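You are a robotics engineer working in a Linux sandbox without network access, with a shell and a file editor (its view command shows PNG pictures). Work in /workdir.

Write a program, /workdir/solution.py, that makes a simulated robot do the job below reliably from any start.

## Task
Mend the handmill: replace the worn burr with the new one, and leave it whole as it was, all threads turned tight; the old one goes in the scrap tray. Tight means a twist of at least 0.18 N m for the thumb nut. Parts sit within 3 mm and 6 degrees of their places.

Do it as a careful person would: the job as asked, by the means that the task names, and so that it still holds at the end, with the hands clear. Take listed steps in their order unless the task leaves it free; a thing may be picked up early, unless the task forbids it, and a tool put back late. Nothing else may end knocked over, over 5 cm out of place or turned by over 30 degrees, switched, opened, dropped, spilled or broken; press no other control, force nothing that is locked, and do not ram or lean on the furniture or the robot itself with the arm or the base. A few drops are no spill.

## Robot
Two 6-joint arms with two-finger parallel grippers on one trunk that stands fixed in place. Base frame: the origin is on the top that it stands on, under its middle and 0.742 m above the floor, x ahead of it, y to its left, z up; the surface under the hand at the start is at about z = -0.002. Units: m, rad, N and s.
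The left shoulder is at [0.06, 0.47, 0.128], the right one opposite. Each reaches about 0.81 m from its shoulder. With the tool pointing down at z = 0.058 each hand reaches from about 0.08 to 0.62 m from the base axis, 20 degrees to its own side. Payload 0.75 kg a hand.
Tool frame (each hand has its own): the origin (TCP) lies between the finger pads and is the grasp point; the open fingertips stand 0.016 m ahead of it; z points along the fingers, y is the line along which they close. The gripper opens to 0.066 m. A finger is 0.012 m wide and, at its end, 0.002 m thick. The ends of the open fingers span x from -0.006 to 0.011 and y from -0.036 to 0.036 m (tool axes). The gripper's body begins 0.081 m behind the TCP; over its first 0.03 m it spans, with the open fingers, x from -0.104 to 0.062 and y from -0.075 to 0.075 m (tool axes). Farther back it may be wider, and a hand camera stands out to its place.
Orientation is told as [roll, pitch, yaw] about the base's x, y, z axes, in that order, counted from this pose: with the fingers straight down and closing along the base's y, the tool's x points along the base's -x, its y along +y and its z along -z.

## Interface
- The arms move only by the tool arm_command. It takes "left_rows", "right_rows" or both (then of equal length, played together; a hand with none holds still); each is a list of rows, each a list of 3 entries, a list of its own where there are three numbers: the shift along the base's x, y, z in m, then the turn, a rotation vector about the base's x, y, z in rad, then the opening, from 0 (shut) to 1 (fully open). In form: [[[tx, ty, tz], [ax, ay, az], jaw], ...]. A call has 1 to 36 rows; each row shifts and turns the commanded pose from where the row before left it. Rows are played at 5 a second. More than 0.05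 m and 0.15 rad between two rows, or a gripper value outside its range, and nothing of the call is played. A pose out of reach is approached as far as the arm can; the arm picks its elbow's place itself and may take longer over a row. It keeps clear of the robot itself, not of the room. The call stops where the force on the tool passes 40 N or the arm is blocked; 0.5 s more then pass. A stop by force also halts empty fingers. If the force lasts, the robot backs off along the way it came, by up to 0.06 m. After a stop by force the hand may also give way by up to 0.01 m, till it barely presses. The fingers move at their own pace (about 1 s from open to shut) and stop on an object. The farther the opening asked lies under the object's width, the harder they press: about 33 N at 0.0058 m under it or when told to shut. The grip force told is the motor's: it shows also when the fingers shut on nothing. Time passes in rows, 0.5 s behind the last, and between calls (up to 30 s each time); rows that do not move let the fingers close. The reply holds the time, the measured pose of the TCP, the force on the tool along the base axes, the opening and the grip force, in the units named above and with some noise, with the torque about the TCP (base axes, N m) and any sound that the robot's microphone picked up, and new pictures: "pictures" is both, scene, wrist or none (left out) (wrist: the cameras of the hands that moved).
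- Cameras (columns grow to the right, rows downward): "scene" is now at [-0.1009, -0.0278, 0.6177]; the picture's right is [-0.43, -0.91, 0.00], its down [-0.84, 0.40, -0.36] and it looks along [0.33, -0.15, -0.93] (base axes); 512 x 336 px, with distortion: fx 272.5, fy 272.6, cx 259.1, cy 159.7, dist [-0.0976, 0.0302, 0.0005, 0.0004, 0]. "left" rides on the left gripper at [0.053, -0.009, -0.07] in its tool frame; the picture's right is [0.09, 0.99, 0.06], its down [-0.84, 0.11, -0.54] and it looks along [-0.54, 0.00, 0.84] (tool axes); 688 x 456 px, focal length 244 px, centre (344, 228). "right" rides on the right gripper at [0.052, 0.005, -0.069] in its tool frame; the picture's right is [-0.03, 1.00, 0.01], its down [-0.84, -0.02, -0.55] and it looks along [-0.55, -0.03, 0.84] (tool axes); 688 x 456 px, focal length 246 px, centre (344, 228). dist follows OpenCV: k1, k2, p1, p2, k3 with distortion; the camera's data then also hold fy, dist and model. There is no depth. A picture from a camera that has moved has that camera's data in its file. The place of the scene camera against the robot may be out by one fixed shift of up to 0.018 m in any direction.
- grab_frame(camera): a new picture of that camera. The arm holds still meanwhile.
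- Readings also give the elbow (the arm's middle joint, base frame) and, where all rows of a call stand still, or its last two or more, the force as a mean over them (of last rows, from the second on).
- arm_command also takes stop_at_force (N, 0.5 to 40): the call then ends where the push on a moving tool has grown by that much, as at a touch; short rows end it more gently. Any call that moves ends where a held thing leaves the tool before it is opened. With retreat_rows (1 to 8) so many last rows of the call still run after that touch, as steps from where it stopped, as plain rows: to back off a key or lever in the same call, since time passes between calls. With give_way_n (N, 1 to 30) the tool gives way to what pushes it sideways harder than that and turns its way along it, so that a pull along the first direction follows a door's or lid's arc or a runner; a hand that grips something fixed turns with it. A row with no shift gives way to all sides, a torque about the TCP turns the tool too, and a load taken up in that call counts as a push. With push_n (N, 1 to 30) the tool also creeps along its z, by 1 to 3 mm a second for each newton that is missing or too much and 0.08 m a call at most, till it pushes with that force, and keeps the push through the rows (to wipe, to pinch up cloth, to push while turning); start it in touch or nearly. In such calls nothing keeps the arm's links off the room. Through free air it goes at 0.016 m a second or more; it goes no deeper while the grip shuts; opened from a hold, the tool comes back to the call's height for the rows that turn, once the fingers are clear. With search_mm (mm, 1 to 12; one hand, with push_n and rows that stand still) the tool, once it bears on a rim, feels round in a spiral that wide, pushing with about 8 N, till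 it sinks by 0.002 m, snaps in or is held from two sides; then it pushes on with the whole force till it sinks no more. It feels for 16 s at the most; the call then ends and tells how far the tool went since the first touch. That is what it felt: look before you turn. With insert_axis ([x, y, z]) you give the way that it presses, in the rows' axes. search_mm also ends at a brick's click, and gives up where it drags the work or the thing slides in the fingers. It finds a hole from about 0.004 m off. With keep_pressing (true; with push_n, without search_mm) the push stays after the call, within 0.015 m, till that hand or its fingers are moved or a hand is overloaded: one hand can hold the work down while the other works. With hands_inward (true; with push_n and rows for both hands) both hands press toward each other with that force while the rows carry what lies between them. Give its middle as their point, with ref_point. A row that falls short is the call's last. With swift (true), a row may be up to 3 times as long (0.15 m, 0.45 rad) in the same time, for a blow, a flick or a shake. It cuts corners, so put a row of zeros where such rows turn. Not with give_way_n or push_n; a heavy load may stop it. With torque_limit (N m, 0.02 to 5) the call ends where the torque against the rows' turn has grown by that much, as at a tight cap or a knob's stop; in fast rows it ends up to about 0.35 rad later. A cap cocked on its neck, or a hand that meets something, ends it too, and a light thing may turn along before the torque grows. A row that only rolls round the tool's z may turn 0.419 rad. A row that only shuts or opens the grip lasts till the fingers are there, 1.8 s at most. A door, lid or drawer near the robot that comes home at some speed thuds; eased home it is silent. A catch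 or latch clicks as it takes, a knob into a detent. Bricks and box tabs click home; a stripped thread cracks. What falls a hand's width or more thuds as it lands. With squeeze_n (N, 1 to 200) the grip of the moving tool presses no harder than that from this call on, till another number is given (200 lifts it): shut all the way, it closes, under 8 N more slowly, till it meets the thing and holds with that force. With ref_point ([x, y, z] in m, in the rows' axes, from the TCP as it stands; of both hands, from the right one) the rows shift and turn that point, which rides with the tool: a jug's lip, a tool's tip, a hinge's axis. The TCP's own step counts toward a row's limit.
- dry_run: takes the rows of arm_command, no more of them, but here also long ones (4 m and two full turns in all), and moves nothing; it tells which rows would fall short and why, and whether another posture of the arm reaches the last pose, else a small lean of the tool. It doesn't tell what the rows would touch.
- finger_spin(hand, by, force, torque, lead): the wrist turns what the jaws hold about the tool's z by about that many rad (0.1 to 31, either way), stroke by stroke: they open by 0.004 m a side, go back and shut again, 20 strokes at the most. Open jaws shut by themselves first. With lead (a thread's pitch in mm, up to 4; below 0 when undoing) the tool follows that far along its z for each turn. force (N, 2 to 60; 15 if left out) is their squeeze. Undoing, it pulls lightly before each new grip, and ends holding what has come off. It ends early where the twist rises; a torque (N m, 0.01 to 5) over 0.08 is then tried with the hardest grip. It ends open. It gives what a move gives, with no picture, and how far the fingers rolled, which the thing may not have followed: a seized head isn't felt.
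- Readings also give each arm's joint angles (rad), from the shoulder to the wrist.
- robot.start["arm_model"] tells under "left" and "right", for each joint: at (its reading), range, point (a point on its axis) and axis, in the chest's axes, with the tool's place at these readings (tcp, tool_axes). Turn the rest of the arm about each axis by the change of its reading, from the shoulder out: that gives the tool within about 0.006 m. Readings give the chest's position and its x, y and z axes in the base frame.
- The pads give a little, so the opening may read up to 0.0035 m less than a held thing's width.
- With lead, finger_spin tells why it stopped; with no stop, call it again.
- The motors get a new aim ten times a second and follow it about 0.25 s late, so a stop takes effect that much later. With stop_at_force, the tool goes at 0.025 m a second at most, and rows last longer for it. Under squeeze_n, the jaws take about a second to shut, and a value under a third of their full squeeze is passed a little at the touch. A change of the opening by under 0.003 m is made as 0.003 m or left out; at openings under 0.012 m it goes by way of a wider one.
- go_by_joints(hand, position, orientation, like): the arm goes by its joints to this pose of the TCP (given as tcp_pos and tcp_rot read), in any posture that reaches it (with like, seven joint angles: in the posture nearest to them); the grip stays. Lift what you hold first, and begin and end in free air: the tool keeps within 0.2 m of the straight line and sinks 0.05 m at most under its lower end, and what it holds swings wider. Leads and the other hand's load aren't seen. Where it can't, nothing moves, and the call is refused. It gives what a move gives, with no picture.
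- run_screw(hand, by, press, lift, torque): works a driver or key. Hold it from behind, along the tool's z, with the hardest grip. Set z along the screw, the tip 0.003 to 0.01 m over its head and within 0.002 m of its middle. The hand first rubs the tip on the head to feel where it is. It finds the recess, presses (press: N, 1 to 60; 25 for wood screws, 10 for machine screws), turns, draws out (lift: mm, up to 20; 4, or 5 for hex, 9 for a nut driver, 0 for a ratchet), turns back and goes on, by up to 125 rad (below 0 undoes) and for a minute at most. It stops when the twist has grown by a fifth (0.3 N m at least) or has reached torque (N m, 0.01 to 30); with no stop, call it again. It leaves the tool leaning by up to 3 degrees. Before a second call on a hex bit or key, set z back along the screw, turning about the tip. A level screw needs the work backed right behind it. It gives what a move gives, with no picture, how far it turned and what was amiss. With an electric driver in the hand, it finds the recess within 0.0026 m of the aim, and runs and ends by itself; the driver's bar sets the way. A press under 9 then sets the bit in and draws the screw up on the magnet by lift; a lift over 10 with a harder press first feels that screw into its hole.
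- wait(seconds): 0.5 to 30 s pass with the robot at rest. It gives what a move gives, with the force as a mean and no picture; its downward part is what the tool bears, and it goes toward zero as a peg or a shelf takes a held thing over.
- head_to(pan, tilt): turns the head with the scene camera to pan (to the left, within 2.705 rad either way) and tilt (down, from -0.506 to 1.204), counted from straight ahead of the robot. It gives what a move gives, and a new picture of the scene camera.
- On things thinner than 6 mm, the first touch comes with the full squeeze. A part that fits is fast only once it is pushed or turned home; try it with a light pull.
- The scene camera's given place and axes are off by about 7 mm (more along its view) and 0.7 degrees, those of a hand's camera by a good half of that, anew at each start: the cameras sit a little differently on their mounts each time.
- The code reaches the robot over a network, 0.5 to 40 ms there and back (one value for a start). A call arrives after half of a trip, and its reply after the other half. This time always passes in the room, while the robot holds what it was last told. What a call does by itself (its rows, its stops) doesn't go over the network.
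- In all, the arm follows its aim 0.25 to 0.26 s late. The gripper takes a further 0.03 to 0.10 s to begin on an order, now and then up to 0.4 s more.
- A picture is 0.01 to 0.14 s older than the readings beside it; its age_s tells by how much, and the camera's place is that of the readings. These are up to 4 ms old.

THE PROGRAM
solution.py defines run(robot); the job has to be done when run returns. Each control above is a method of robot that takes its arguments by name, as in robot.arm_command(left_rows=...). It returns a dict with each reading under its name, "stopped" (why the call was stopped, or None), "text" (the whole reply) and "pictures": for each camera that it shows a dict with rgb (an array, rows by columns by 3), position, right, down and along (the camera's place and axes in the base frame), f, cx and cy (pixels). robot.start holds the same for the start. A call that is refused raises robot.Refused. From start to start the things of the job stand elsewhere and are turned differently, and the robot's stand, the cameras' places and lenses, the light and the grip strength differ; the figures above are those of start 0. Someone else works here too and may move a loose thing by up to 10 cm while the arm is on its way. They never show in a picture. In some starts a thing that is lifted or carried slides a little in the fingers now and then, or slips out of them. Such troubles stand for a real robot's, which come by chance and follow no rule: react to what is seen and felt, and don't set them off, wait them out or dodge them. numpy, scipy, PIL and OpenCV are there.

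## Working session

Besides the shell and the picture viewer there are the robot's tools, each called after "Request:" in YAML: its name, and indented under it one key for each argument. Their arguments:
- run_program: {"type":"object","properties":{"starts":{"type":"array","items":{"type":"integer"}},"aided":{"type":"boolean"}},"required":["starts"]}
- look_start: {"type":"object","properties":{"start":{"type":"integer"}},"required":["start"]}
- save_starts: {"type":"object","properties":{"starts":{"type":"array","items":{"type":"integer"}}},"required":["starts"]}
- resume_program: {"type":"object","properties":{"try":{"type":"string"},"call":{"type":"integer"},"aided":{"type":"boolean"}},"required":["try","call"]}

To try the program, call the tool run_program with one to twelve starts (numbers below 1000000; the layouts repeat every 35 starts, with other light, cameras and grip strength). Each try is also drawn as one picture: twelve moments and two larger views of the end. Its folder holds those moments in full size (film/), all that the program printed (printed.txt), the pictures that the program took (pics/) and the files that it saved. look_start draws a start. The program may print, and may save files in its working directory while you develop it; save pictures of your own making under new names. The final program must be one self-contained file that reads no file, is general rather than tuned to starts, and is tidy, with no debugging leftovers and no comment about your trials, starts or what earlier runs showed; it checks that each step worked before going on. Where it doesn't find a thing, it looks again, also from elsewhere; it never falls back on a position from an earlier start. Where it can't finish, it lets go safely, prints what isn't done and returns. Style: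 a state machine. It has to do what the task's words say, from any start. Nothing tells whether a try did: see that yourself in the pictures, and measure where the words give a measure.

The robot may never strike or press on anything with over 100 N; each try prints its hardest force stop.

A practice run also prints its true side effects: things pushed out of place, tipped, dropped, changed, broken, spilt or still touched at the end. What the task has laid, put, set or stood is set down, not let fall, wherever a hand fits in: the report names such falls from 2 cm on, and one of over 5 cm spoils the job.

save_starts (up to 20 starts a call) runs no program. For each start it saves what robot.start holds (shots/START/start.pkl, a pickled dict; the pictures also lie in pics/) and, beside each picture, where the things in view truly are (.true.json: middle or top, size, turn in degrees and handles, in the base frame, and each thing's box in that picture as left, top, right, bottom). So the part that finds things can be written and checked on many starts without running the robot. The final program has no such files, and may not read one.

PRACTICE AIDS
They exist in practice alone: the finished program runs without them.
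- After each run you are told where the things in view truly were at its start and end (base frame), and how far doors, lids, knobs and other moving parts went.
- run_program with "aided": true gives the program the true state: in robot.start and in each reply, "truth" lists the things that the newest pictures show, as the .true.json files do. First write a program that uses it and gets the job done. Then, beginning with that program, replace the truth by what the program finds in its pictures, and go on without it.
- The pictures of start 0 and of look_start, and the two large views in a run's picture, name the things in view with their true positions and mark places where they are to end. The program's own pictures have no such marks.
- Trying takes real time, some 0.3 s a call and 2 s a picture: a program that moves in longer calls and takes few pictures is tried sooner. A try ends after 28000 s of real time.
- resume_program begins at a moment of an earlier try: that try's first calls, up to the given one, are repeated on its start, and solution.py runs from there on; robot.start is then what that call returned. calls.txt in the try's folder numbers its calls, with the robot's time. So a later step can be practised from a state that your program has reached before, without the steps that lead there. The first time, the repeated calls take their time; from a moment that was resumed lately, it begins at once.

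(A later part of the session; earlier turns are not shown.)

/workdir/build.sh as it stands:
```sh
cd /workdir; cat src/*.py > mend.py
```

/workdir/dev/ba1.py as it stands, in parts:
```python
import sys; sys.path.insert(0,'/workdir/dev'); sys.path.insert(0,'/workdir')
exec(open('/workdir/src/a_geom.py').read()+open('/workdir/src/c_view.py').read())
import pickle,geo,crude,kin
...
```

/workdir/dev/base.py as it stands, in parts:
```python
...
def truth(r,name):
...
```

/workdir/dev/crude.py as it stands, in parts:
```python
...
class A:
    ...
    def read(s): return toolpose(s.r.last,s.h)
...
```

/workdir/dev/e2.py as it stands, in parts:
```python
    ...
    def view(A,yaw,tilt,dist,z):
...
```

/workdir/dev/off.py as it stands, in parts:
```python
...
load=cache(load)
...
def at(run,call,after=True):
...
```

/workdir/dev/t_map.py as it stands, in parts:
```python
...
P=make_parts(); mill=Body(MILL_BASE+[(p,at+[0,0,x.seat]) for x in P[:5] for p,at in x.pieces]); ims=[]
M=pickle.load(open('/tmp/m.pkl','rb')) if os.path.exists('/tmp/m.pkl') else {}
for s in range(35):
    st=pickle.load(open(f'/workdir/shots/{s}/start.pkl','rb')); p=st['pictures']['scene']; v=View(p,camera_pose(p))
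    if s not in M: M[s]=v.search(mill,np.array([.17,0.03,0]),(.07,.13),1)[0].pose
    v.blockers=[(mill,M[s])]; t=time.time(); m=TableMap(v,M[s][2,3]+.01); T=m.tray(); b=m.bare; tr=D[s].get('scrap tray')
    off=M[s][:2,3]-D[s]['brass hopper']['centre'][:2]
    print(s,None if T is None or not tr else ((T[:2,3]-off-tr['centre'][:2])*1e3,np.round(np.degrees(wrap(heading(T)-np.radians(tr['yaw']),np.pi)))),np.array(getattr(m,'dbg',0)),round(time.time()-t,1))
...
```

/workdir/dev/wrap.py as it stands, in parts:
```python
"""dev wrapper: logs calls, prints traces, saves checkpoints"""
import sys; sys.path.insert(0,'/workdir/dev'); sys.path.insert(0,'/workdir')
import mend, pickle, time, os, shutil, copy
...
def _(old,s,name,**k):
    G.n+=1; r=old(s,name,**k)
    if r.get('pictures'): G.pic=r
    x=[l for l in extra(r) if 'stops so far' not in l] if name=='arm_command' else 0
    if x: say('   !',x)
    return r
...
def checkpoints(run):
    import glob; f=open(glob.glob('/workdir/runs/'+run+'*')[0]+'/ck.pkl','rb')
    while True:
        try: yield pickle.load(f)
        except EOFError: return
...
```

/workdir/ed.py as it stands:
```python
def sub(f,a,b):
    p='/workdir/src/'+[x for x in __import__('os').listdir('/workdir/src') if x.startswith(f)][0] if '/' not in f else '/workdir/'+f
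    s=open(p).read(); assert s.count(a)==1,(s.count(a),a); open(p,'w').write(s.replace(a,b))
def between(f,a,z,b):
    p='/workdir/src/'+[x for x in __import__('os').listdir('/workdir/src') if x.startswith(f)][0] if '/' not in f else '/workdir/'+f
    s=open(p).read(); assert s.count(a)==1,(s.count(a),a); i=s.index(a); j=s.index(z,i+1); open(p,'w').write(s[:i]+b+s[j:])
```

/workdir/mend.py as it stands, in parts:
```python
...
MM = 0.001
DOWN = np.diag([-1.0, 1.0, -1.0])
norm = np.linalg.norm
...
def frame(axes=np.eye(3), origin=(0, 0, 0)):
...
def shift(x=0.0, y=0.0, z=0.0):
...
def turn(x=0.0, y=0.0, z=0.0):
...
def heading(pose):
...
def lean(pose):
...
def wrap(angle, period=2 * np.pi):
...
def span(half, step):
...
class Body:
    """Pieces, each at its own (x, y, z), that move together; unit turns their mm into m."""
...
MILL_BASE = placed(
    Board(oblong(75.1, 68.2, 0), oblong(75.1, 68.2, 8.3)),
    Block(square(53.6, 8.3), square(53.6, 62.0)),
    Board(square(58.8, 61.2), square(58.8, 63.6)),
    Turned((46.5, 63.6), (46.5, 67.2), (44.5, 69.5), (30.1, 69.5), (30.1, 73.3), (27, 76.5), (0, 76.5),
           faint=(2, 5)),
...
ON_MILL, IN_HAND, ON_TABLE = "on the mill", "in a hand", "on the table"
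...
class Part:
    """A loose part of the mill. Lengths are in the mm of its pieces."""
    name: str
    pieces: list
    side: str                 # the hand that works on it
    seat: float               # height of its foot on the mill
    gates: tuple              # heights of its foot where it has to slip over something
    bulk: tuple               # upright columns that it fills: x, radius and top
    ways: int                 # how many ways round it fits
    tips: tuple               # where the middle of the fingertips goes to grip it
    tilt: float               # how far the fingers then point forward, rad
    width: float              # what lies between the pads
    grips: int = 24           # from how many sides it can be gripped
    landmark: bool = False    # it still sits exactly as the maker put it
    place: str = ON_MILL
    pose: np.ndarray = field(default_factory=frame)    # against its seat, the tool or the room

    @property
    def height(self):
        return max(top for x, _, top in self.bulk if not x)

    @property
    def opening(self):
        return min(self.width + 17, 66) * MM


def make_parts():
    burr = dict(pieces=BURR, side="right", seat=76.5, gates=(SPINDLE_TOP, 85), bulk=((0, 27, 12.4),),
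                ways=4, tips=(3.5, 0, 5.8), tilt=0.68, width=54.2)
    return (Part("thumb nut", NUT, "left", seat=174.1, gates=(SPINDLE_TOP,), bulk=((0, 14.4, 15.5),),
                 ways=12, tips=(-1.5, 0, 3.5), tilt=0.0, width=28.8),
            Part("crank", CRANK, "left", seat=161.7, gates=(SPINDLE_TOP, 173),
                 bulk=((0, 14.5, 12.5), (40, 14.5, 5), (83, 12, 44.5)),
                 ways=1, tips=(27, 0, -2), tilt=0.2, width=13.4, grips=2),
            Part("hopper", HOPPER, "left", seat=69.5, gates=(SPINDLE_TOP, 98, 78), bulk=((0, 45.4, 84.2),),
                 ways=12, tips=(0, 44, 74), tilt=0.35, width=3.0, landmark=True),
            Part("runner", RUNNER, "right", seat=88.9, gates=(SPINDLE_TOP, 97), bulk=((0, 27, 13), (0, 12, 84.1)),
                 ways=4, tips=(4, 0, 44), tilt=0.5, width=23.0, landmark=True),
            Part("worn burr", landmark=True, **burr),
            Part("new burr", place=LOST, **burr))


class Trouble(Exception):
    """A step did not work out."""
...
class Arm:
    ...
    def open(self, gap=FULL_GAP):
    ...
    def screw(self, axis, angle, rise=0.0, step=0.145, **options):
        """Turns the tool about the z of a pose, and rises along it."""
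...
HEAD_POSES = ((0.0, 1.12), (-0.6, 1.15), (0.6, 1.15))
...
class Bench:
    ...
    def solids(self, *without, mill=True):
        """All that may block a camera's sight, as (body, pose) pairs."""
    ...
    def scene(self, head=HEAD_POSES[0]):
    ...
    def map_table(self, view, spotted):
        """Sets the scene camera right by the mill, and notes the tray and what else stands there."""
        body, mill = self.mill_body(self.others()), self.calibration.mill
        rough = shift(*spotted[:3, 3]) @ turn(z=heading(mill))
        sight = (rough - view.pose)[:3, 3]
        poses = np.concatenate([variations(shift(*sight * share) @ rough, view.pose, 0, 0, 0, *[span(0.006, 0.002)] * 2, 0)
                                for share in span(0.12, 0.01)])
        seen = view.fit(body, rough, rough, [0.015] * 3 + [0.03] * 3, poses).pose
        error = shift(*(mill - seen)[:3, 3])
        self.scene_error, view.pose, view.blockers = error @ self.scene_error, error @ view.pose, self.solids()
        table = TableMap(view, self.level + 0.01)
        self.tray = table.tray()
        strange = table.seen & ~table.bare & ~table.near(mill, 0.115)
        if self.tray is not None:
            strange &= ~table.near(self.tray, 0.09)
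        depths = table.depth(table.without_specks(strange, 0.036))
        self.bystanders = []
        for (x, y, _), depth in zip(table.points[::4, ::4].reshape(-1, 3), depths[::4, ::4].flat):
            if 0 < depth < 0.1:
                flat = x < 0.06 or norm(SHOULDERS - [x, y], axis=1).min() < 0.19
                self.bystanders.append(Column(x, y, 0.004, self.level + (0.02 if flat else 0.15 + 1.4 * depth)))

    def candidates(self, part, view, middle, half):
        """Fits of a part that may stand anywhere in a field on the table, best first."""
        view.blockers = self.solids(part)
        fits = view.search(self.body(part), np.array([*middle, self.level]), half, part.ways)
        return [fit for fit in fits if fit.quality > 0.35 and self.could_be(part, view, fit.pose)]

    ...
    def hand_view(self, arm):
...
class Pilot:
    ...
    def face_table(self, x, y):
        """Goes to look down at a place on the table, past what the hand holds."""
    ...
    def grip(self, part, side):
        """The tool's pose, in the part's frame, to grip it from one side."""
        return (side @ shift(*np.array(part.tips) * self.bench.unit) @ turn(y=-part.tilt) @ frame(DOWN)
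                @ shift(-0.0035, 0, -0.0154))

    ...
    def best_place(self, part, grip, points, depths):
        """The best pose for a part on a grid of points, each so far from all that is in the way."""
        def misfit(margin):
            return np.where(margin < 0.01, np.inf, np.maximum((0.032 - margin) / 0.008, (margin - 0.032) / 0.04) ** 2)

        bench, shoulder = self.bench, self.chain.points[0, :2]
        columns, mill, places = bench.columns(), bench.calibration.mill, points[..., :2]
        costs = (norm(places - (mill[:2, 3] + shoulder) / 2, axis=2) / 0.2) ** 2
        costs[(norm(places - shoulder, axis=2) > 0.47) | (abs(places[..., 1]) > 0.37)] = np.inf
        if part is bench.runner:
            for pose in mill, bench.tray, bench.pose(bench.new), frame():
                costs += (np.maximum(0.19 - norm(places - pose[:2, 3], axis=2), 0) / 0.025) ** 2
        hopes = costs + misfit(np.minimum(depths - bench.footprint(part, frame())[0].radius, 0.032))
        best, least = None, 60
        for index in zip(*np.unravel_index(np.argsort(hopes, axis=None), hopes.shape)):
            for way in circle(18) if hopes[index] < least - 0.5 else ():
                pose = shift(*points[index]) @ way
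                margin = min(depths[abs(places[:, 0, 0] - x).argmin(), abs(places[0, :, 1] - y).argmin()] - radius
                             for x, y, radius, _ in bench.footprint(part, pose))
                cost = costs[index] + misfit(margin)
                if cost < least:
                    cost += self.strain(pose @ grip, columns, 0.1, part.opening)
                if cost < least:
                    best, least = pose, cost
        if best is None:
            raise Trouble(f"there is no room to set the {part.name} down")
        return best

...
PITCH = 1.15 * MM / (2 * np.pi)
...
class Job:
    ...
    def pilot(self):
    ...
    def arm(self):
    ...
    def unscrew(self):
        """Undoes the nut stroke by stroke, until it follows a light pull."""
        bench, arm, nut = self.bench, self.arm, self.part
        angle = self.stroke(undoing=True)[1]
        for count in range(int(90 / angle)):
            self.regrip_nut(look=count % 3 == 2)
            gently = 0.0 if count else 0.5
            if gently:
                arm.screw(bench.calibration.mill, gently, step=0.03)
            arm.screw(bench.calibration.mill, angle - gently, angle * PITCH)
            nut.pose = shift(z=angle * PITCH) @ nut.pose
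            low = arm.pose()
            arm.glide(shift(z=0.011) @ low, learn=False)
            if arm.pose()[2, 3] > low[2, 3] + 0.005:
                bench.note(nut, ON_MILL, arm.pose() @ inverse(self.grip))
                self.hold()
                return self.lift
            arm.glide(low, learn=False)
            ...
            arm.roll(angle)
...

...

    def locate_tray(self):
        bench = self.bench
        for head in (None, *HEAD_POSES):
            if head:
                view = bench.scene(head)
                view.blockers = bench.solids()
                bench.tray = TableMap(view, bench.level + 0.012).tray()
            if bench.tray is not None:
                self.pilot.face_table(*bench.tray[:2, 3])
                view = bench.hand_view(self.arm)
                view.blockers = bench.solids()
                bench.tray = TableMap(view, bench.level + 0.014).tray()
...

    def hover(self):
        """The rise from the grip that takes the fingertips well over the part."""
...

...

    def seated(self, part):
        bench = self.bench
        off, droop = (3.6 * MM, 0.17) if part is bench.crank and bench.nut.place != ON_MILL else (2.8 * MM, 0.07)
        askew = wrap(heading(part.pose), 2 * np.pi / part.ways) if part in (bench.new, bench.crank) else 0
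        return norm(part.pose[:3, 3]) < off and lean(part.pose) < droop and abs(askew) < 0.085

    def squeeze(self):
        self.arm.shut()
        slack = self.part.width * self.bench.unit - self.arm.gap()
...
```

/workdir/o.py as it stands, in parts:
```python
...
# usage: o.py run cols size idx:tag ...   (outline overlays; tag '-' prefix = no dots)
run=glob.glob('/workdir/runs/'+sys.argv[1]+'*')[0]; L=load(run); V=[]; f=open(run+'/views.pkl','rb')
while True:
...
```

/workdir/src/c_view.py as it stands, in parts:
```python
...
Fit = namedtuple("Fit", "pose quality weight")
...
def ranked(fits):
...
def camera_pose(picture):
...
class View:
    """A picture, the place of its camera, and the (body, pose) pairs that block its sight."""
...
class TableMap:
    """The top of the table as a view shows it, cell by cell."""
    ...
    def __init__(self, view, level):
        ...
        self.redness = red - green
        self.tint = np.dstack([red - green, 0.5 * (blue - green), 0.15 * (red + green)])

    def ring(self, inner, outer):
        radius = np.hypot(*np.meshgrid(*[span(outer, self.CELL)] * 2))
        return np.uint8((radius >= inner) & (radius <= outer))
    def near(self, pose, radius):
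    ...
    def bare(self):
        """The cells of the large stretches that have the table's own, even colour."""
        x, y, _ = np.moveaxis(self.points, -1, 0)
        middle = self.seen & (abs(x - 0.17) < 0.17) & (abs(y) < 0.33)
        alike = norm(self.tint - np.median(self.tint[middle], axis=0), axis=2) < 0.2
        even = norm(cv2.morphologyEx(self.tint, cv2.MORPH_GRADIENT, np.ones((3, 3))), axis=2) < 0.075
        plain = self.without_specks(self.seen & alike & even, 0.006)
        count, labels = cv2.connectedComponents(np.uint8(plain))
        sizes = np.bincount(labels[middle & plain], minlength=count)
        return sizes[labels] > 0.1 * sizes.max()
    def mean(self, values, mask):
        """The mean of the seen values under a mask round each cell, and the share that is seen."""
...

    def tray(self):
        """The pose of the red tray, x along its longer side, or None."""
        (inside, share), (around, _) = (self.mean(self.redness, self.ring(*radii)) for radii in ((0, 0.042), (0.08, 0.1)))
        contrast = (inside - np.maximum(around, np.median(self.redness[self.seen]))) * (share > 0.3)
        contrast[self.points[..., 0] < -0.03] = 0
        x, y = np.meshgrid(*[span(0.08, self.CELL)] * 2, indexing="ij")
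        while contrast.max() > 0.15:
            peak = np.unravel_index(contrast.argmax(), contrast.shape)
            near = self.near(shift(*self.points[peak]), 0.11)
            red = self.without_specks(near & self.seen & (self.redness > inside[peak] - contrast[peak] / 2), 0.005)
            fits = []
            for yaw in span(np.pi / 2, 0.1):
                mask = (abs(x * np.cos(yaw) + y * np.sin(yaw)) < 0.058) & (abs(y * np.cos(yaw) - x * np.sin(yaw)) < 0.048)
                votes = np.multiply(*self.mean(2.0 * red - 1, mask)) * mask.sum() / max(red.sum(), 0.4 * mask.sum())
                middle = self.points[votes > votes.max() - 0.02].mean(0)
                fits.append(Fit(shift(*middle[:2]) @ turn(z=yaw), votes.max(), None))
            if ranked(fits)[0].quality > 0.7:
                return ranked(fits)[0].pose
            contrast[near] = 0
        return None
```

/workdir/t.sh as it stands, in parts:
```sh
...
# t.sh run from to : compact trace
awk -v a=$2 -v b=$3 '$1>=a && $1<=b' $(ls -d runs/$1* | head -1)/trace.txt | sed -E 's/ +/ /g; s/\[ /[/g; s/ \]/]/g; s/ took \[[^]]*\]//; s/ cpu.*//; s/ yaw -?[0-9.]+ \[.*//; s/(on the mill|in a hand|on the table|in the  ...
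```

View /workdir/pics/a.png

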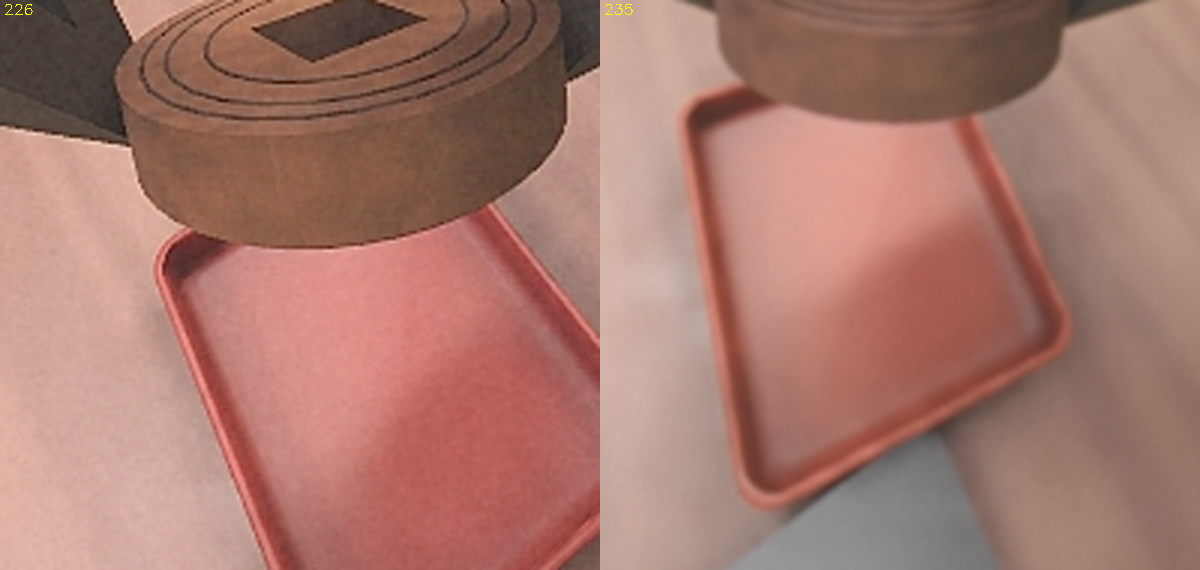

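```bash
cd /workdir && cat > /tmp/e3.py <<'EOF'
import sys; sys.path.insert(0,'/workdir')
from ed import *
p='/workdir/src/c_view.py'; s=open(p).read(); i=s.index('    def tray(self):')
s=s[:i]+'''    def tray(self):
        """The pose of the tray, told by three sides of its red rim at least, or None."""
        x, y = np.meshgrid(*[span(0.1, self.CELL)] * 2, indexing="ij")
        fits = []
        for yaw in span(np.pi / 2, 0.08):
            u, v = x * np.cos(yaw) + y * np.sin(yaw), y * np.cos(yaw) - x * np.sin(yaw)
            beyond = np.array([u - 0.057, v - 0.048, -u - 0.057, -v - 0.048])
            contrasts = []
            for side in range(4):
                (rim, share), (around, _) = (
                    self.mean(self.redness, (beyond.argmax(0) == side) & (abs(beyond[side] - out) < 0.005))
                    for out in (-0.004, 0.011))
                contrasts.append((rim - np.maximum(around, self.own_tint[0])) * (share > 0.25))
            contrasts = np.sort(contrasts, axis=0)
            score = (contrasts[1] > 0.12) * contrasts.sum(0) * (self.points[..., 0] > -0.03)
            fits.append(Fit(shift(*self.points.reshape(-1, 3)[score.argmax()]) @ turn(z=yaw), score.max(), None))
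        best = ranked(fits)[0]
        self.dbg=best.quality
        return best.pose if best.quality > 0.6 else None


'''
open(p,'w').write(s)
sub('c','''        self.tint = np.dstack([red - green, 0.5 * (blue - green), 0.15 * (red + green)])
''','''        self.tint = np.dstack([red - green, 0.5 * (blue - green), 0.15 * (red + green)])
        self.middle = self.seen & (abs(x - 0.17) < 0.17) & (abs(y) < 0.33)
        self.own_tint = np.median(self.tint[self.middle], axis=0)
''')
sub('c','''        x, y, _ = np.moveaxis(self.points, -1, 0)
        middle = self.seen & (abs(x - 0.17) < 0.17) & (abs(y) < 0.33)
        alike = norm(self.tint - np.median(self.tint[middle], axis=0), axis=2) < 0.2
''','''        alike = norm(self.tint - self.own_tint, axis=2) < 0.2
''')
sub('c','labels[middle & plain]','labels[self.middle & plain]')
# crank grips
sub('e','''        return (side @ shift(*np.array(part.tips) * self.bench.unit) @ turn(y=-part.tilt) @ frame(DOWN)
                @ shift(-0.0035, 0, -0.0154))''','''        middle, tips = (shift(*np.array(place) * self.bench.unit) for place in ((part.held_at, 0, 0), part.tips))
        return middle @ side @ tips @ turn(y=-part.tilt) @ frame(DOWN) @ shift(-0.0035, 0, -0.0154)''')
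sub('b','tips=(27, 0, -2), tilt=0.2, width=13.4, grips=2','tips=(0, 0, -2), tilt=0.2, width=13.4, grips=2, held_at=27')
sub('b','''    landmark: bool''','''    held_at: float = 0.0      # how far along its x the middle of those sides lies
    landmark: bool''')
EOF
python3 /tmp/e3.py; sh build.sh; cat > dev/t_tray.py <<'EOF'
import sys,time,re; sys.path.insert(0,'/workdir/dev')
from off import *; from dims import D
def rep(tag,m,c,yaw):
    t=time.time(); T=m.tray(); q=m.dbg; t=time.time()-t
    m.seen&=~m.near(shift(*c[:2]),0.085); m.tray()
    print(tag,None if T is None else (np.round((T[:2,3]-c[:2])*1e3),round(np.degrees(wrap(heading(T)-np.radians(yaw),np.pi)))),f'{q:.2f} false {m.dbg:.2f} t{t:.1f}',end=' | ',flush=True)
if sys.argv[1]=='s':
    P=make_parts(); mill=Body(MILL_BASE+[(p,at+[0,0,x.seat]) for x in P[:5] for p,at in x.pieces]); M=pickle.load(open('/tmp/m.pkl','rb'))
    for s in range(35):
        st=pickle.load(open(f'/workdir/shots/{s}/start.pkl','rb')); p=st['pictures']['scene']; v=View(p,camera_pose(p),[(mill,M[s])]); tr=D[s].get('scrap tray')
        if tr: rep(s,TableMap(v,M[s][2,3]+.018),tr['centre'][:2]+M[s][:2,3]-D[s]['brass hopper']['centre'][:2],tr['yaw'])
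else:
    for run in sorted(sum([glob.glob('/workdir/runs/'+a+'*') for a in sys.argv[1:]],[])):
        calls=[int(l.split()[0]) for l in open(run+'/trace.txt') if l.split()[1]=='tray'][2:][-4:]; name=run.split('/')[-1]
        for c in calls:
            job,b,v=at(name+'/',c,False); v.blockers=b.solids(); tr=truth(load(name+'/')[c][2],'scrap')
            if tr: rep(name[4:]+f':{c}',TableMap(v,b.level+.018),np.array(tr['centre']),tr['yaw'])
EOF
sed -i "s#glob.glob('/workdir/runs/'+run+'\*')\[0\]#sorted(glob.glob('/workdir/runs/'+run.rstrip('/')+'*'))[0]#" dev/lg.py dev/off.py dev/wrap.py; sed -i "s#glob.glob('/workdir/runs/'+sys.argv\[1\]+'\*')\[0\]#sorted(glob.glob('/workdir/runs/'+sys.argv[1]+'*'))[0]#" o.py
export OMP_NUM_THREADS=1 OPENBLAS_NUM_THREADS=1; python3 dev/t_tray.py s > /tmp/a.txt 2>&1 & python3 dev/t_tray.py 026 029; wait; echo; cat /tmp/a.txt
```

```text
start1:248 (array([-4., -2.]), -2) 1.17 false -0.00 t1.8 | start1:249 (array([  8., -10.]), 2) 1.29 false -0.00 t1.9 | start1:251 (array([ 4., -6.]), 2) 0.86 false -0.00 t1.9 | start1:271 (array([-4., -2.]), 2) 1.21 false -0.00 t1.9 | start2:266 (array([  2., -11.]), -62) 0.83 false -0.00 t2.0 | start2:270 (array([ 2., -7.]), 3) 1.86 false -0.00 t1.9 | start2:272 (array([ 6., -3.]), 3) 1.56 false -0.00 t1.9 | start2:289 (array([ 2., -3.]), 3) 1.80 false 0.00 t1.9 | start3:236 (array([ 1., -1.]), 2) 1.07 false 0.00 t1.9 | start3:237 (array([ 1., -9.]), -12) 1.21 false -0.00 t1.9 | start3:239 (array([ 5., -5.]), 2) 1.00 false 0.00 t1.9 | start3:257 (array([-3., -5.]), -2) 1.44 false 0.00 t1.9 | start6:229 (array([ 2., -2.]), -1) 1.57 false -0.00 t1.8 | start6:249 (array([ 2., -2.]), -1) 2.22 false -0.00 t1.8 | start7:229 (array([ 6., -4.]), -7) 1.09 false 0.00 t1.8 | start7:248 (array([6., 0.]), 2) 1.31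 false 0.00 t2.0 | start10:238 (array([0., 2.]), 1) 1.73 false 0.42 t1.9 | start10:257 (array([-5.,  1.]), 1) 1.89 false 0.00 t1.9 | start11:288 (array([3., 1.]), 0) 1.35 false -0.00 t1.9 | start11:289 (array([ 11., -11.]), 0) 1.42 false 0.00 t1.9 | start11:291 (array([3., 1.]), 0) 1.34 false -0.00 t1.9 | start11:307 (array([3., 1.]), 0) 1.39 false -0.00 t1.9 | start16:244 (array([-2.,  2.]), 2) 1.21 false 0.00 t1.9 | start16:263 (array([-2., -1.]), 2) 1.91 false 0.00 t1.9 | start3:226 (array([ 1., -5.]), 8) 1.05 false -0.00 t1.8 | start3:245 (array([-3., -5.]), -2) 1.50 false 0.00 t1.9 | start4:276 (array([-3., -2.]), -3) 1.53 false 0.00 t1.9 | start4:292 (array([-7., -2.]), 2) 1.54 false -0.00 t2.0 | start6:235 (array([ 2., -2.]), -1) 2.18 false -0.00 t2.0 | start6:255 (array([ 2., -2.]), -1) 2.17 false -0.00 t1.8 | start7:229 (array([6., 0.]), -3) 1.44 false 0.00 t1.8 | start7:245 (array([ 7., -2.]), 1) 1.28 false 0.00 t1.9 | start9:227 (array([ 7., -1.]), 5) 1.16 false -0.00 t1.8 | start9:245 (array([ 7., -1.]), 0) 1.24 false -0.00 t2.0 | 
0 (array([-4.,  2.]), 1) 1.75 false 0.00 t2.0 | 1 (array([-1., -1.]), 2) 1.29 false -0.00 t2.0 | 2 (array([ -2., -12.]), 3) 1.96 false -0.00 t1.9 | 3 (array([ -5., -11.]), -2) 1.70 false 0.00 t1.9 | 4 (array([0., 5.]), 2) 1.82 false 0.00 t1.9 | 5 (array([ 1., -6.]), 2) 1.72 false -0.00 t1.9 | 6 (array([-5., -0.]), -1) 2.03 false -0.00 t1.9 | 7 (array([-6., -3.]), -3) 1.68 false -0.00 t1.8 | 8 (array([1., 7.]), 1) 2.05 false -0.00 t1.9 | 9 (array([ 5., -4.]), 0) 1.33 false -0.00 t1.9 | 10 (array([-8.,  2.]), 1) 1.66 false -0.00 t1.9 | 11 (array([2., 1.]), 0) 1.55 false -0.00 t1.9 | 12 (array([-2.,  5.]), 1) 1.46 false -0.00 t1.8 | 13 (array([-6., -8.]), -3) 1.41 false -0.00 t1.8 | 14 (array([-10.,   9.]), 1) 1.21 false -0.00 t1.9 |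 15 (array([-3.,  5.]), 2) 1.49 false -0.00 t1.9 | 16 (array([-5., -7.]), 2) 2.00 false -0.00 t1.9 | 17 (array([-2., -6.]), -1) 1.97 false -0.00 t1.9 | 18 (array([-3.,  1.]), -2) 1.73 false 0.00 t1.9 | 19 (array([-6., -9.]), 0) 1.56 false -0.00 t1.9 | 20 (array([-3.,  4.]), 1) 1.36 false 0.00 t2.0 | 21 (array([-2., -3.]), 0) 1.91 false -0.00 t1.9 | 22 (array([-8.,  5.]), -2) 1.72 false -0.00 t1.9 | 23 (array([ 2., -2.]), -1) 1.78 false -0.00 t1.9 | 24 (array([ 8., 22.]), 2) 1.39 false 0.00 t1.9 | 25 (array([ -0., -11.]), -3) 1.75 false -0.00 t1.9 | 26 (array([  3., -10.]), 3) 2.01 false -0.00 t1.9 | 27 (array([-6.,  9.]), 1) 1.68 false -0.00 t2.1 | 28 (array([-8.,  8.]), -2) 1.12 false 0.00 t1.9 | 29 (array([-8., 11.]), -2) 1.41 false -0.00 t1.9 | 30 (array([-3., -1.]), 0) 1.99 false 0.00 t2.0 | 31 (array([ -1., -18.]), -1) 1.19 false -0.00 t1.8 | 33 (array([ 4., -1.]), -1) 1.72 false -0.00 t1.8 | 34 (array([-3., 23.]), 1) 1.62 false 0.00 t1.9 | 
```

```bash
cd /workdir && cat > /tmp/e4.py <<'EOF'
import sys; sys.path.insert(0,'/workdir')
from ed import *
sub('c',"        self.dbg=best.quality\n","")
sub('f','''            gently = 0.0 if count else 0.5
            if gently:
                arm.screw(bench.calibration.mill, gently, step=0.03)
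            arm.screw(bench.calibration.mill, angle - gently, angle * PITCH)
''','''            arm.screw(bench.calibration.mill, angle, angle * PITCH)
''')
between('f','    def locate_tray(self):','    def hover(self):','''    def locate_tray(self):
        """Looks at the tray from the hand: where it was last, else where the scene camera finds it."""
        bench = self.bench
        for head in (None, *HEAD_POSES):
            if bench.find_tray(bench.scene(head)) if head else bench.tray is not None:
                self.pilot.face_table(*bench.tray[:2, 3])
                if bench.find_tray(bench.hand_view(self.arm)):
                    return bench.tray
        raise Trouble("the scrap tray is not to be seen")

''')
sub('e','''        self.scene_error, view.pose, view.blockers = error @ self.scene_error, error @ view.pose, self.solids()
        table = TableMap(view, self.level + 0.01)
        self.tray = table.tray()
        strange = table.seen & ~table.bare & ~table.near(mill, 0.115)
        if self.tray is not None:
''','''        self.scene_error, view.pose, view.blockers = error @ self.scene_error, error @ view.pose, self.solids()
        table = TableMap(view, self.level + 0.01)
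        strange = table.seen & ~table.bare & ~table.near(mill, 0.115)
        if self.find_tray(view):
''')
sub('e','''    def candidates(self, part''','''    def find_tray(self, view):
        view.blockers = self.solids()
        pose = TableMap(view, self.level + 0.018).tray()
        if pose is not None:
            self.tray = pose
        return pose is not None

    def candidates(self, part''')
sub('e','''            for pose in mill, bench.tray, bench.pose(bench.new), frame():
''','''            for pose in mill, bench.pose(bench.new), frame(), mill if bench.tray is None else bench.tray:
''')
between('f','    def seated(self, part):','    def squeeze(self):','''    def seated(self, part):
        bench = self.bench
        askew = wrap(heading(part.pose), 2 * np.pi / part.ways) if part in (bench.new, bench.crank) else 0
        clamped = part is bench.crank and bench.nut.place == ON_MILL
        off, droop = (3.6 * MM, 0.17) if part is bench.crank else (2.8 * MM, 0.07)
        return abs(askew) < 0.085 and (clamped or norm(part.pose[:3, 3]) < off and lean(part.pose) < droop)

''')
EOF
python3 /tmp/e4.py; sh build.sh; export OMP_NUM_THREADS=1; python3 dev/t_plan.py '[19]'
```

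```text
19 stroke 3.8 thu [0.15 0.22] cra [0.03 0.22] hop [0.1  0.29] run [ 0.22 -0.36] wor [  6   7 -11][-4 12 27] new [-4 15 26][  7  14 -17] run  hop  cra  thu  rows 1749 t19
```

Request:
run_program:
  starts: [12,13,14,17,18,19,20,21,22,23,24,28]
  aided: true

```text
start 12: the program ran to its end; ended at 947 s after 514 calls; force stops 0; side effects: none; picture: runs/030_start12/film.png
truly, at the start (base frame, m): new burr middle [0.159, -0.285, 0.0], turned 138.0 degrees; runner with its shaft middle [0.192, 0.057, 0.125], turned -87.0 degrees; brass hopper middle [0.192, 0.057, 0.105], turned -87.0 degrees; crank middle [0.195, 0.017, 0.178], turned -87.0 degrees; thumb nut middle [0.192, 0.057, 0.176], turned -87.0 degrees; scrap tray top [0.284, -0.159, -0.003], turned 101.0 degrees; leaflet middle [0.408, 0.344, 0.12], turned -95.0 degrees; scrap tray middle [0.284, -0.159, 0.004], turned 101.0 degrees; sealed herb jar middle [0.582, -0.154, 0.068], turned -119.0 degrees; sealed herb jar middle [0.576, -0.288, 0.068], turned -80.0 degrees
truly, at the end (base frame, m): runner with its shaft middle [0.192, 0.056, 0.125], turned -86.0 degrees; brass hopper middle [0.192, 0.056, 0.105], turned 164.0 degrees; crank middle [0.194, 0.017, 0.178], turned -88.0 degrees; thumb nut middle [0.192, 0.057, 0.176], turned -80.0 degrees; worn burr middle [0.287, -0.161, 0.004], turned 30.0 degrees; scrap tray top [0.284, -0.159, -0.003], turned 101.0 degrees; leaflet middle [0.408, 0.344, 0.12], turned -95.0 degrees; scrap tray middle [0.284, -0.159, 0.004], turned 101.0 degrees; sealed herb jar middle [0.556, -0.407, 0.068], turned -105.0 degrees
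Trouble: the hopper is not where it was.
The thumb nut took a twist of 0.33 N m.
The handmill is mended.

start 13: the program ran to its end; ended at 873 s after 471 calls; force stops 0; side effects: none; picture: runs/030_start13/film.png
truly, at the start (base frame, m): new burr middle [0.277, -0.061, 0.004], turned -146.0 degrees; runner with its shaft middle [0.145, 0.061, 0.125], turned -86.0 degrees; brass hopper middle [0.145, 0.061, 0.106], turned -86.0 degrees; crank middle [0.148, 0.021, 0.174], turned -86.0 degrees; thumb nut middle [0.145, 0.061, 0.175], turned 1.0 degrees; scrap tray top [0.061, -0.238, 0.002], turned 90.0 degrees; leaflet middle [0.383, 0.359, 0.13], turned -76.0 degrees; sealed herb jar middle [0.539, -0.121, 0.07], turned -84.0 degrees; sealed herb jar middle [0.492, -0.275, 0.07], turned -94.0 degrees; scrap tray middle [0.061, -0.238, 0.008], turned 90.0 degrees
truly, at the end (base frame, m): runner with its shaft middle [0.145, 0.061, 0.125], turned -85.0 degrees; brass hopper middle [0.145, 0.06, 0.106], turned -91.0 degrees; crank middle [0.148, 0.023, 0.176], turned -86.0 degrees; thumb nut middle [0.145, 0.061, 0.174], turned -144.0 degrees; worn burr middle [0.062, -0.237, 0.008], turned 165.0 degrees; scrap tray top [0.061, -0.238, 0.002], turned 90.0 degrees; leaflet middle [0.383, 0.359, 0.13], turned -76.0 degrees; sealed herb jar middle [0.492, -0.275, 0.07], turned -94.0 degrees; sealed herb jar middle [0.532, -0.415, 0.07], turned -84.0 degrees; scrap tray middle [0.061, -0.238, 0.008], turned 90.0 degrees
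The thumb nut took a twist of 0.37 N m.
The handmill is mended.

start 14: the program ran to its end; ended at 736 s after 310 calls; force stops 2, the hardest at 47 N; side effects: none; picture: runs/030_start14/film.png
truly, at the start (base frame, m): new burr middle [0.084, -0.1, 0.001], turned 2.0 degrees; runner with its shaft middle [0.196, 0.029, 0.124], turned -90.0 degrees; brass hopper middle [0.196, 0.029, 0.105], turned -90.0 degrees; crank middle [0.196, -0.011, 0.176], turned -90.0 degrees; thumb nut middle [0.196, 0.029, 0.175], turned 11.0 degrees; scrap tray top [0.297, -0.369, -0.001], turned 142.0 degrees; leaflet middle [0.449, 0.345, 0.131], turned -76.0 degrees; sealed herb jar middle [0.529, -0.237, 0.065], turned -150.0 degrees; scrap tray middle [0.297, -0.369, 0.005], turned 142.0 degrees; sealed herb jar middle [0.578, -0.339, 0.065], turned -85.0 degrees; sealed herb jar middle [0.552, -0.454, 0.065], turned -57.0 degrees
truly, at the end (base frame, m): new burr middle [0.084, -0.1, 0.001], turned 2.0 degrees; runner with its shaft middle [0.196, 0.03, 0.124], turned -89.0 degrees; brass hopper middle [0.196, 0.029, 0.105], turned -90.0 degrees; crank middle [0.177, -0.132, 0.011], turned -31.0 degrees; thumb nut middle [0.07, 0.194, 0.003], turned -38.0 degrees; scrap tray top [0.297, -0.369, -0.001], turned 142.0 degrees; leaflet middle [0.418, 0.322, 0.131], turned -73.0 degrees; scrap tray middle [0.297, -0.369, 0.005], turned 142.0 degrees; sealed herb jar middle [0.529, -0.237, 0.065], turned -150.0 degrees; sealed herb jar middle [0.552, -0.454, 0.065], turned -57.0 degrees
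Trouble: the crank slipped out of the fingers.
Trouble: the crank is not to be seen.
Trouble: the crank is not to be seen.
Trouble: the crank is not to be seen.
Trouble: the crank is not to be seen.
Trouble: the crank is not to be seen.
Trouble: the crank is not to be seen.
Not done: putting the crank on the table; it is not found.
Not done: putting the hopper on the table; it is on the mill.
Not done: putting the runner on the table; it is on the mill.
Not done: putting the worn burr in the scrap tray; it is on the mill.
Not done: putting the new burr on the mill; it is on the table.
Not done: putting the runner on the mill; it is on the mill.
Not done: putting the hopper on the mill; it is on the mill.
Not done: putting the crank on the mill; it is not found.
Not done: putting the thumb nut on the mill; it is on the table.

start 17: the program ran to its end; ended at 1012 s after 572 calls; force stops 0; side effects: none; picture: runs/030_start17/film.png
truly, at the start (base frame, m): new burr middle [0.168, -0.195, 0.005], turned 35.0 degrees; runner with its shaft middle [0.152, 0.074, 0.127], turned -92.0 degrees; brass hopper middle [0.152, 0.074, 0.108], turned -92.0 degrees; crank middle [0.151, 0.034, 0.177], turned -92.0 degrees; thumb nut middle [0.152, 0.074, 0.177], turned 144.0 degrees; scrap tray top [0.041, -0.258, 0.002], turned -92.0 degrees; sealed herb jar middle [0.47, -0.184, 0.07], turned -122.0 degrees; sealed herb jar middle [0.472, -0.305, 0.07], turned -102.0 degrees; leaflet middle [0.458, 0.268, 0.134], turned -91.0 degrees; scrap tray middle [0.041, -0.258, 0.009], turned -92.0 degrees; sealed herb jar middle [0.523, -0.464, 0.07], turned -98.0 degrees
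truly, at the end (base frame, m): runner with its shaft middle [0.153, 0.074, 0.127], turned -86.0 degrees; brass hopper middle [0.152, 0.073, 0.108], turned -93.0 degrees; crank middle [0.153, 0.035, 0.179], turned -89.0 degrees; thumb nut middle [0.152, 0.074, 0.177], turned 3.0 degrees; worn burr middle [0.043, -0.259, 0.009], turned 165.0 degrees; scrap tray top [0.041, -0.258, 0.002], turned -92.0 degrees; leaflet middle [0.458, 0.268, 0.134], turned -91.0 degrees; sealed herb jar middle [0.472, -0.305, 0.07], turned -102.0 degrees; scrap tray middle [0.041, -0.258, 0.009], turned -92.0 degrees; sealed herb jar middle [0.523, -0.464, 0.07], turned -98.0 degrees; sealed herb jar middle [0.47, -0.184, 0.07], turned -122.0 degrees
The thumb nut took a twist of 0.32 N m.
The thumb nut took a twist of 0.33 N m.
The handmill is mended.

start 18: the program ran to its end; ended at 891 s after 501 calls; force stops 0; side effects: none; picture: runs/030_start18/film.png
truly, at the start (base frame, m): new burr middle [0.269, 0.004, 0.0], turned -101.0 degrees; runner with its shaft middle [0.168, 0.054, 0.126], turned -92.0 degrees; brass hopper middle [0.168, 0.054, 0.107], turned -92.0 degrees; crank middle [0.167, 0.012, 0.176], turned -92.0 degrees; thumb nut middle [0.168, 0.054, 0.18], turned -81.0 degrees; scrap tray top [0.124, -0.269, -0.003], turned 164.0 degrees; sealed herb jar middle [0.501, -0.185, 0.065], turned -120.0 degrees; leaflet middle [0.457, 0.309, 0.131], turned -95.0 degrees; scrap tray middle [0.124, -0.269, 0.004], turned 164.0 degrees
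truly, at the end (base frame, m): runner with its shaft middle [0.169, 0.053, 0.126], turned -91.0 degrees; brass hopper middle [0.169, 0.052, 0.107], turned -95.0 degrees; crank middle [0.167, 0.013, 0.179], turned -93.0 degrees; thumb nut middle [0.168, 0.054, 0.177], turned -103.0 degrees; worn burr middle [0.125, -0.272, 0.004], turned 136.0 degrees; scrap tray top [0.124, -0.269, -0.003], turned 164.0 degrees; leaflet middle [0.457, 0.309, 0.131], turned -95.0 degrees; scrap tray middle [0.124, -0.269, 0.004], turned 164.0 degrees; sealed herb jar middle [0.526, -0.368, 0.065], turned -61.0 degrees
The thumb nut took a twist of 0.32 N m.
The handmill is mended.

start 19: the program ran to its end; ended at 1021 s after 566 calls; force stops 0; side effects: none; picture: runs/030_start19/film.png
truly, at the start (base frame, m): new burr middle [0.291, -0.189, 0.005], turned -63.0 degrees; runner with its shaft middle [0.126, 0.081, 0.126], turned -93.0 degrees; brass hopper middle [0.126, 0.081, 0.107], turned -93.0 degrees; crank middle [0.125, 0.042, 0.177], turned -93.0 degrees; thumb nut middle [0.126, 0.081, 0.175], turned -93.0 degrees; scrap tray top [0.014, -0.246, 0.003], turned -116.0 degrees; sealed herb jar middle [0.444, -0.153, 0.071], turned -45.0 degrees; sealed herb jar middle [0.475, -0.273, 0.071], turned -102.0 degrees; leaflet middle [0.343, 0.393, 0.128], turned -80.0 degrees; sealed herb jar middle [0.473, -0.451, 0.071], turned -30.0 degrees; scrap tray middle [0.014, -0.246, 0.01], turned -116.0 degrees
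truly, at the end (base frame, m): runner with its shaft middle [0.126, 0.081, 0.126], turned -92.0 degrees; brass hopper middle [0.126, 0.08, 0.107], turned -95.0 degrees; crank middle [0.124, 0.042, 0.177], turned -93.0 degrees; thumb nut middle [0.126, 0.081, 0.175], turned -135.0 degrees; worn burr middle [0.016, -0.247, 0.009], turned 135.0 degrees; scrap tray top [0.014, -0.246, 0.003], turned -116.0 degrees; leaflet middle [0.343, 0.393, 0.128], turned -80.0 degrees; sealed herb jar middle [0.473, -0.451, 0.071], turned -30.0 degrees; sealed herb jar middle [0.475, -0.273, 0.071], turned -102.0 degrees; sealed herb jar middle [0.444, -0.153, 0.071], turned -45.0 degrees; scrap tray middle [0.014, -0.246, 0.01], turned -116.0 degrees
The thumb nut took a twist of 0.32 N m.
The handmill is mended.

start 20: the program ran to its end; ended at 501 s after 258 calls; force stops 0; side effects: none; picture: runs/030_start20/film.png
truly, at the start (base frame, m): new burr middle [0.002, -0.337, 0.006], turned 106.0 degrees; runner with its shaft middle [0.136, 0.077, 0.134], turned -84.0 degrees; brass hopper middle [0.136, 0.077, 0.114], turned -84.0 degrees; crank middle [0.14, 0.036, 0.189], turned -84.0 degrees; thumb nut middle [0.136, 0.077, 0.187], turned -84.0 degrees; scrap tray top [0.243, -0.244, 0.003], turned -74.0 degrees; leaflet middle [0.365, 0.438, 0.131], turned -84.0 degrees; scrap tray middle [0.243, -0.244, 0.01], turned -74.0 degrees; sealed herb jar middle [0.55, -0.254, 0.071], turned -79.0 degrees; sealed herb jar middle [0.506, -0.127, 0.071], turned -46.0 degrees; sealed herb jar middle [0.565, -0.405, 0.071], turned -79.0 degrees
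truly, at the end (base frame, m): new burr middle [0.002, -0.337, 0.006], turned 106.0 degrees; runner with its shaft middle [0.054, -0.163, 0.043], turned -39.0 degrees; brass hopper middle [0.105, 0.275, 0.043], turned -120.0 degrees; crank middle [0.025, 0.169, 0.022], turned -100.0 degrees; thumb nut middle [0.192, 0.255, 0.007], turned -87.0 degrees; worn burr middle [0.243, -0.242, 0.01], turned -15.0 degrees; scrap tray top [0.243, -0.244, 0.003], turned -74.0 degrees; leaflet middle [0.365, 0.438, 0.131], turned -84.0 degrees; scrap tray middle [0.243, -0.244, 0.01], turned -74.0 degrees; sealed herb jar middle [0.565, -0.405, 0.071], turned -79.0 degrees; sealed herb jar middle [0.55, -0.254, 0.071], turned -79.0 degrees
Trouble: there is no way to grip the new burr.
Trouble: there is no way to grip the new burr.
Trouble: there is no way to grip the new burr.
Trouble: there is no way to grip the new burr.
Trouble: there is no way to grip the new burr.
Trouble: there is no way to grip the new burr.
Trouble: there is no way to grip the new burr.
Not done: putting the new burr on the mill; it is on the table.
Not done: putting the runner on the mill; it is on the table.
Not done: putting the hopper on the mill; it is on the table.
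Not done: putting the crank on the mill; it is on the table.
Not done: putting the thumb nut on the mill; it is on the table.

start 21: the program ran to its end; ended at 870 s after 488 calls; force stops 0; side effects: none; picture: runs/030_start21/film.png
truly, at the start (base frame, m): new burr middle [0.186, -0.313, 0.0], turned -7.0 degrees; runner with its shaft middle [0.165, 0.049, 0.123], turned -86.0 degrees; brass hopper middle [0.165, 0.049, 0.104], turned -86.0 degrees; crank middle [0.168, 0.008, 0.172], turned -86.0 degrees; thumb nut middle [0.165, 0.049, 0.174], turned 160.0 degrees; scrap tray top [0.236, -0.172, -0.002], turned 83.0 degrees; leaflet middle [0.404, 0.292, 0.131], turned -70.0 degrees; scrap tray middle [0.236, -0.172, 0.005], turned 83.0 degrees; sealed herb jar middle [0.558, -0.137, 0.064], turned -135.0 degrees; sealed herb jar middle [0.554, -0.298, 0.064], turned -96.0 degrees
truly, at the end (base frame, m): runner with its shaft middle [0.165, 0.049, 0.123], turned -84.0 degrees; brass hopper middle [0.165, 0.049, 0.104], turned -87.0 degrees; crank middle [0.168, 0.01, 0.174], turned -86.0 degrees; thumb nut middle [0.165, 0.049, 0.172], turned 11.0 degrees; worn burr middle [0.236, -0.171, 0.004], turned 0.0 degrees; scrap tray top [0.236, -0.172, -0.002], turned 83.0 degrees; leaflet middle [0.404, 0.292, 0.131], turned -70.0 degrees; scrap tray middle [0.236, -0.172, 0.005], turned 83.0 degrees
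The thumb nut took a twist of 0.32 N m.
The handmill is mended.

start 22: the program ran to its end; ended at 939 s after 522 calls; force stops 0; side effects: none; picture: runs/030_start22/film.png
truly, at the start (base frame, m): new burr middle [0.282, -0.25, 0.002], turned 72.0 degrees; runner with its shaft middle [0.196, 0.054, 0.132], turned -85.0 degrees; brass hopper middle [0.196, 0.054, 0.112], turned -85.0 degrees; crank middle [0.2, 0.013, 0.187], turned -85.0 degrees; thumb nut middle [0.196, 0.054, 0.184], turned -85.0 degrees; scrap tray top [0.333, -0.092, -0.001], turned 80.0 degrees; scrap tray middle [0.333, -0.092, 0.006], turned 80.0 degrees; sealed herb jar middle [0.599, -0.109, 0.069], turned -113.0 degrees; leaflet middle [0.462, 0.378, 0.131], turned -85.0 degrees; sealed herb jar middle [0.606, -0.283, 0.069], turned -80.0 degrees
truly, at the end (base frame, m): runner with its shaft middle [0.196, 0.053, 0.132], turned -86.0 degrees; brass hopper middle [0.196, 0.053, 0.112], turned -86.0 degrees; crank middle [0.199, 0.012, 0.186], turned -87.0 degrees; thumb nut middle [0.196, 0.054, 0.184], turned 119.0 degrees; worn burr middle [0.333, -0.091, 0.006], turned 15.0 degrees; scrap tray top [0.333, -0.092, -0.001], turned 80.0 degrees; leaflet middle [0.462, 0.378, 0.131], turned -85.0 degrees
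The thumb nut took a twist of 0.35 N m.
The handmill is mended.

start 23: the program ran to its end; ended at 947 s after 508 calls; force stops 0; side effects: none; picture: runs/030_start23/film.png
truly, at the start (base frame, m): new burr middle [0.161, -0.077, 0.003], turned 115.0 degrees; runner with its shaft middle [0.154, 0.065, 0.128], turned -96.0 degrees; brass hopper middle [0.154, 0.065, 0.108], turned -96.0 degrees; crank middle [0.149, 0.024, 0.178], turned -96.0 degrees; thumb nut middle [0.154, 0.065, 0.18], turned 22.0 degrees; scrap tray top [0.105, -0.28, 0.001], turned 98.0 degrees; sealed herb jar middle [0.483, -0.2, 0.067], turned -138.0 degrees; leaflet middle [0.464, 0.226, 0.123], turned -88.0 degrees; sealed herb jar middle [0.474, -0.315, 0.067], turned -74.0 degrees; scrap tray middle [0.105, -0.28, 0.007], turned 98.0 degrees; sealed herb jar middle [0.431, -0.425, 0.067], turned -99.0 degrees
truly, at the end (base frame, m): runner with its shaft middle [0.154, 0.064, 0.128], turned -96.0 degrees; brass hopper middle [0.154, 0.064, 0.108], turned -97.0 degrees; crank middle [0.149, 0.025, 0.18], turned -98.0 degrees; thumb nut middle [0.154, 0.065, 0.178], turned 156.0 degrees; worn burr middle [0.108, -0.282, 0.007], turned 16.0 degrees; scrap tray top [0.105, -0.28, 0.001], turned 98.0 degrees; sealed herb jar middle [0.431, -0.425, 0.067], turned -99.0 degrees; leaflet middle [0.464, 0.226, 0.123], turned -88.0 degrees; scrap tray middle [0.105, -0.28, 0.007], turned 98.0 degrees; sealed herb jar middle [0.474, -0.315, 0.067], turned -74.0 degrees; sealed herb jar middle [0.483, -0.2, 0.067], turned -138.0 degrees
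Trouble: the thumb nut is not where it was.
The thumb nut took a twist of 0.33 N m.
The handmill is mended.

start 24: the program ran to its end; ended at 924 s after 511 calls; force stops 0; side effects: none; picture: runs/030_start24/film.png
truly, at the start (base frame, m): new burr middle [0.215, -0.184, 0.002], turned -81.0 degrees; runner with its shaft middle [0.154, 0.042, 0.137], turned -90.0 degrees; brass hopper middle [0.154, 0.042, 0.116], turned -90.0 degrees; crank middle [0.154, -0.002, 0.193], turned -90.0 degrees; thumb nut middle [0.154, 0.042, 0.192], turned 51.0 degrees; scrap tray top [0.046, -0.295, -0.001], turned -95.0 degrees; leaflet middle [0.351, 0.347, 0.121], turned -69.0 degrees; sealed herb jar middle [0.491, -0.321, 0.065], turned -89.0 degrees; sealed herb jar middle [0.498, -0.183, 0.065], turned -152.0 degrees; sealed herb jar middle [0.504, -0.471, 0.065], turned -52.0 degrees; scrap tray middle [0.046, -0.295, 0.006], turned -95.0 degrees
truly, at the end (base frame, m): runner with its shaft middle [0.155, 0.042, 0.137], turned -89.0 degrees; brass hopper middle [0.154, 0.041, 0.116], turned -91.0 degrees; crank middle [0.155, -0.001, 0.194], turned -90.0 degrees; thumb nut middle [0.154, 0.042, 0.192], turned 116.0 degrees; worn burr middle [0.048, -0.299, 0.006], turned 150.0 degrees; scrap tray top [0.046, -0.295, -0.001], turned -95.0 degrees; leaflet middle [0.351, 0.347, 0.121], turned -69.0 degrees; scrap tray middle [0.046, -0.295, 0.006], turned -95.0 degrees; sealed herb jar middle [0.491, -0.321, 0.065], turned -89.0 degrees; sealed herb jar middle [0.504, -0.471, 0.065], turned -52.0 degrees
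The thumb nut took a twist of 0.32 N m.
The handmill is mended.

start 28: the program ran to its end; ended at 1064 s after 578 calls; force stops 0; side effects: none; picture: runs/030_start28/film.png
truly, at the start (base frame, m): new burr middle [-0.003, -0.319, 0.006], turned 125.0 degrees; runner with its shaft middle [0.127, 0.067, 0.14], turned -94.0 degrees; brass hopper middle [0.127, 0.067, 0.119], turned -94.0 degrees; crank middle [0.123, 0.024, 0.198], turned -94.0 degrees; thumb nut middle [0.127, 0.067, 0.195], turned -94.0 degrees; scrap tray top [0.186, -0.096, 0.003], turned 177.0 degrees; leaflet middle [0.358, 0.31, 0.141], turned -99.0 degrees; sealed herb jar middle [0.465, -0.196, 0.075], turned -105.0 degrees; scrap tray middle [0.186, -0.096, 0.01], turned 177.0 degrees; sealed herb jar middle [0.431, -0.324, 0.075], turned -67.0 degrees
truly, at the end (base frame, m): runner with its shaft middle [0.127, 0.066, 0.14], turned -94.0 degrees; brass hopper middle [0.127, 0.065, 0.119], turned -95.0 degrees; crank middle [0.123, 0.024, 0.197], turned -95.0 degrees; thumb nut middle [0.127, 0.067, 0.195], turned 68.0 degrees; worn burr middle [0.184, -0.09, 0.01], turned -106.0 degrees; scrap tray top [0.185, -0.105, 0.003], turned 174.0 degrees; leaflet middle [0.358, 0.31, 0.141], turned -99.0 degrees; sealed herb jar middle [0.431, -0.324, 0.075], turned -67.0 degrees; sealed herb jar middle [0.417, -0.482, 0.075], turned -113.0 degrees; sealed herb jar middle [0.465, -0.196, 0.075], turned -105.0 degrees
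The thumb nut took a twist of 0.32 N m.
The handmill is mended.
```

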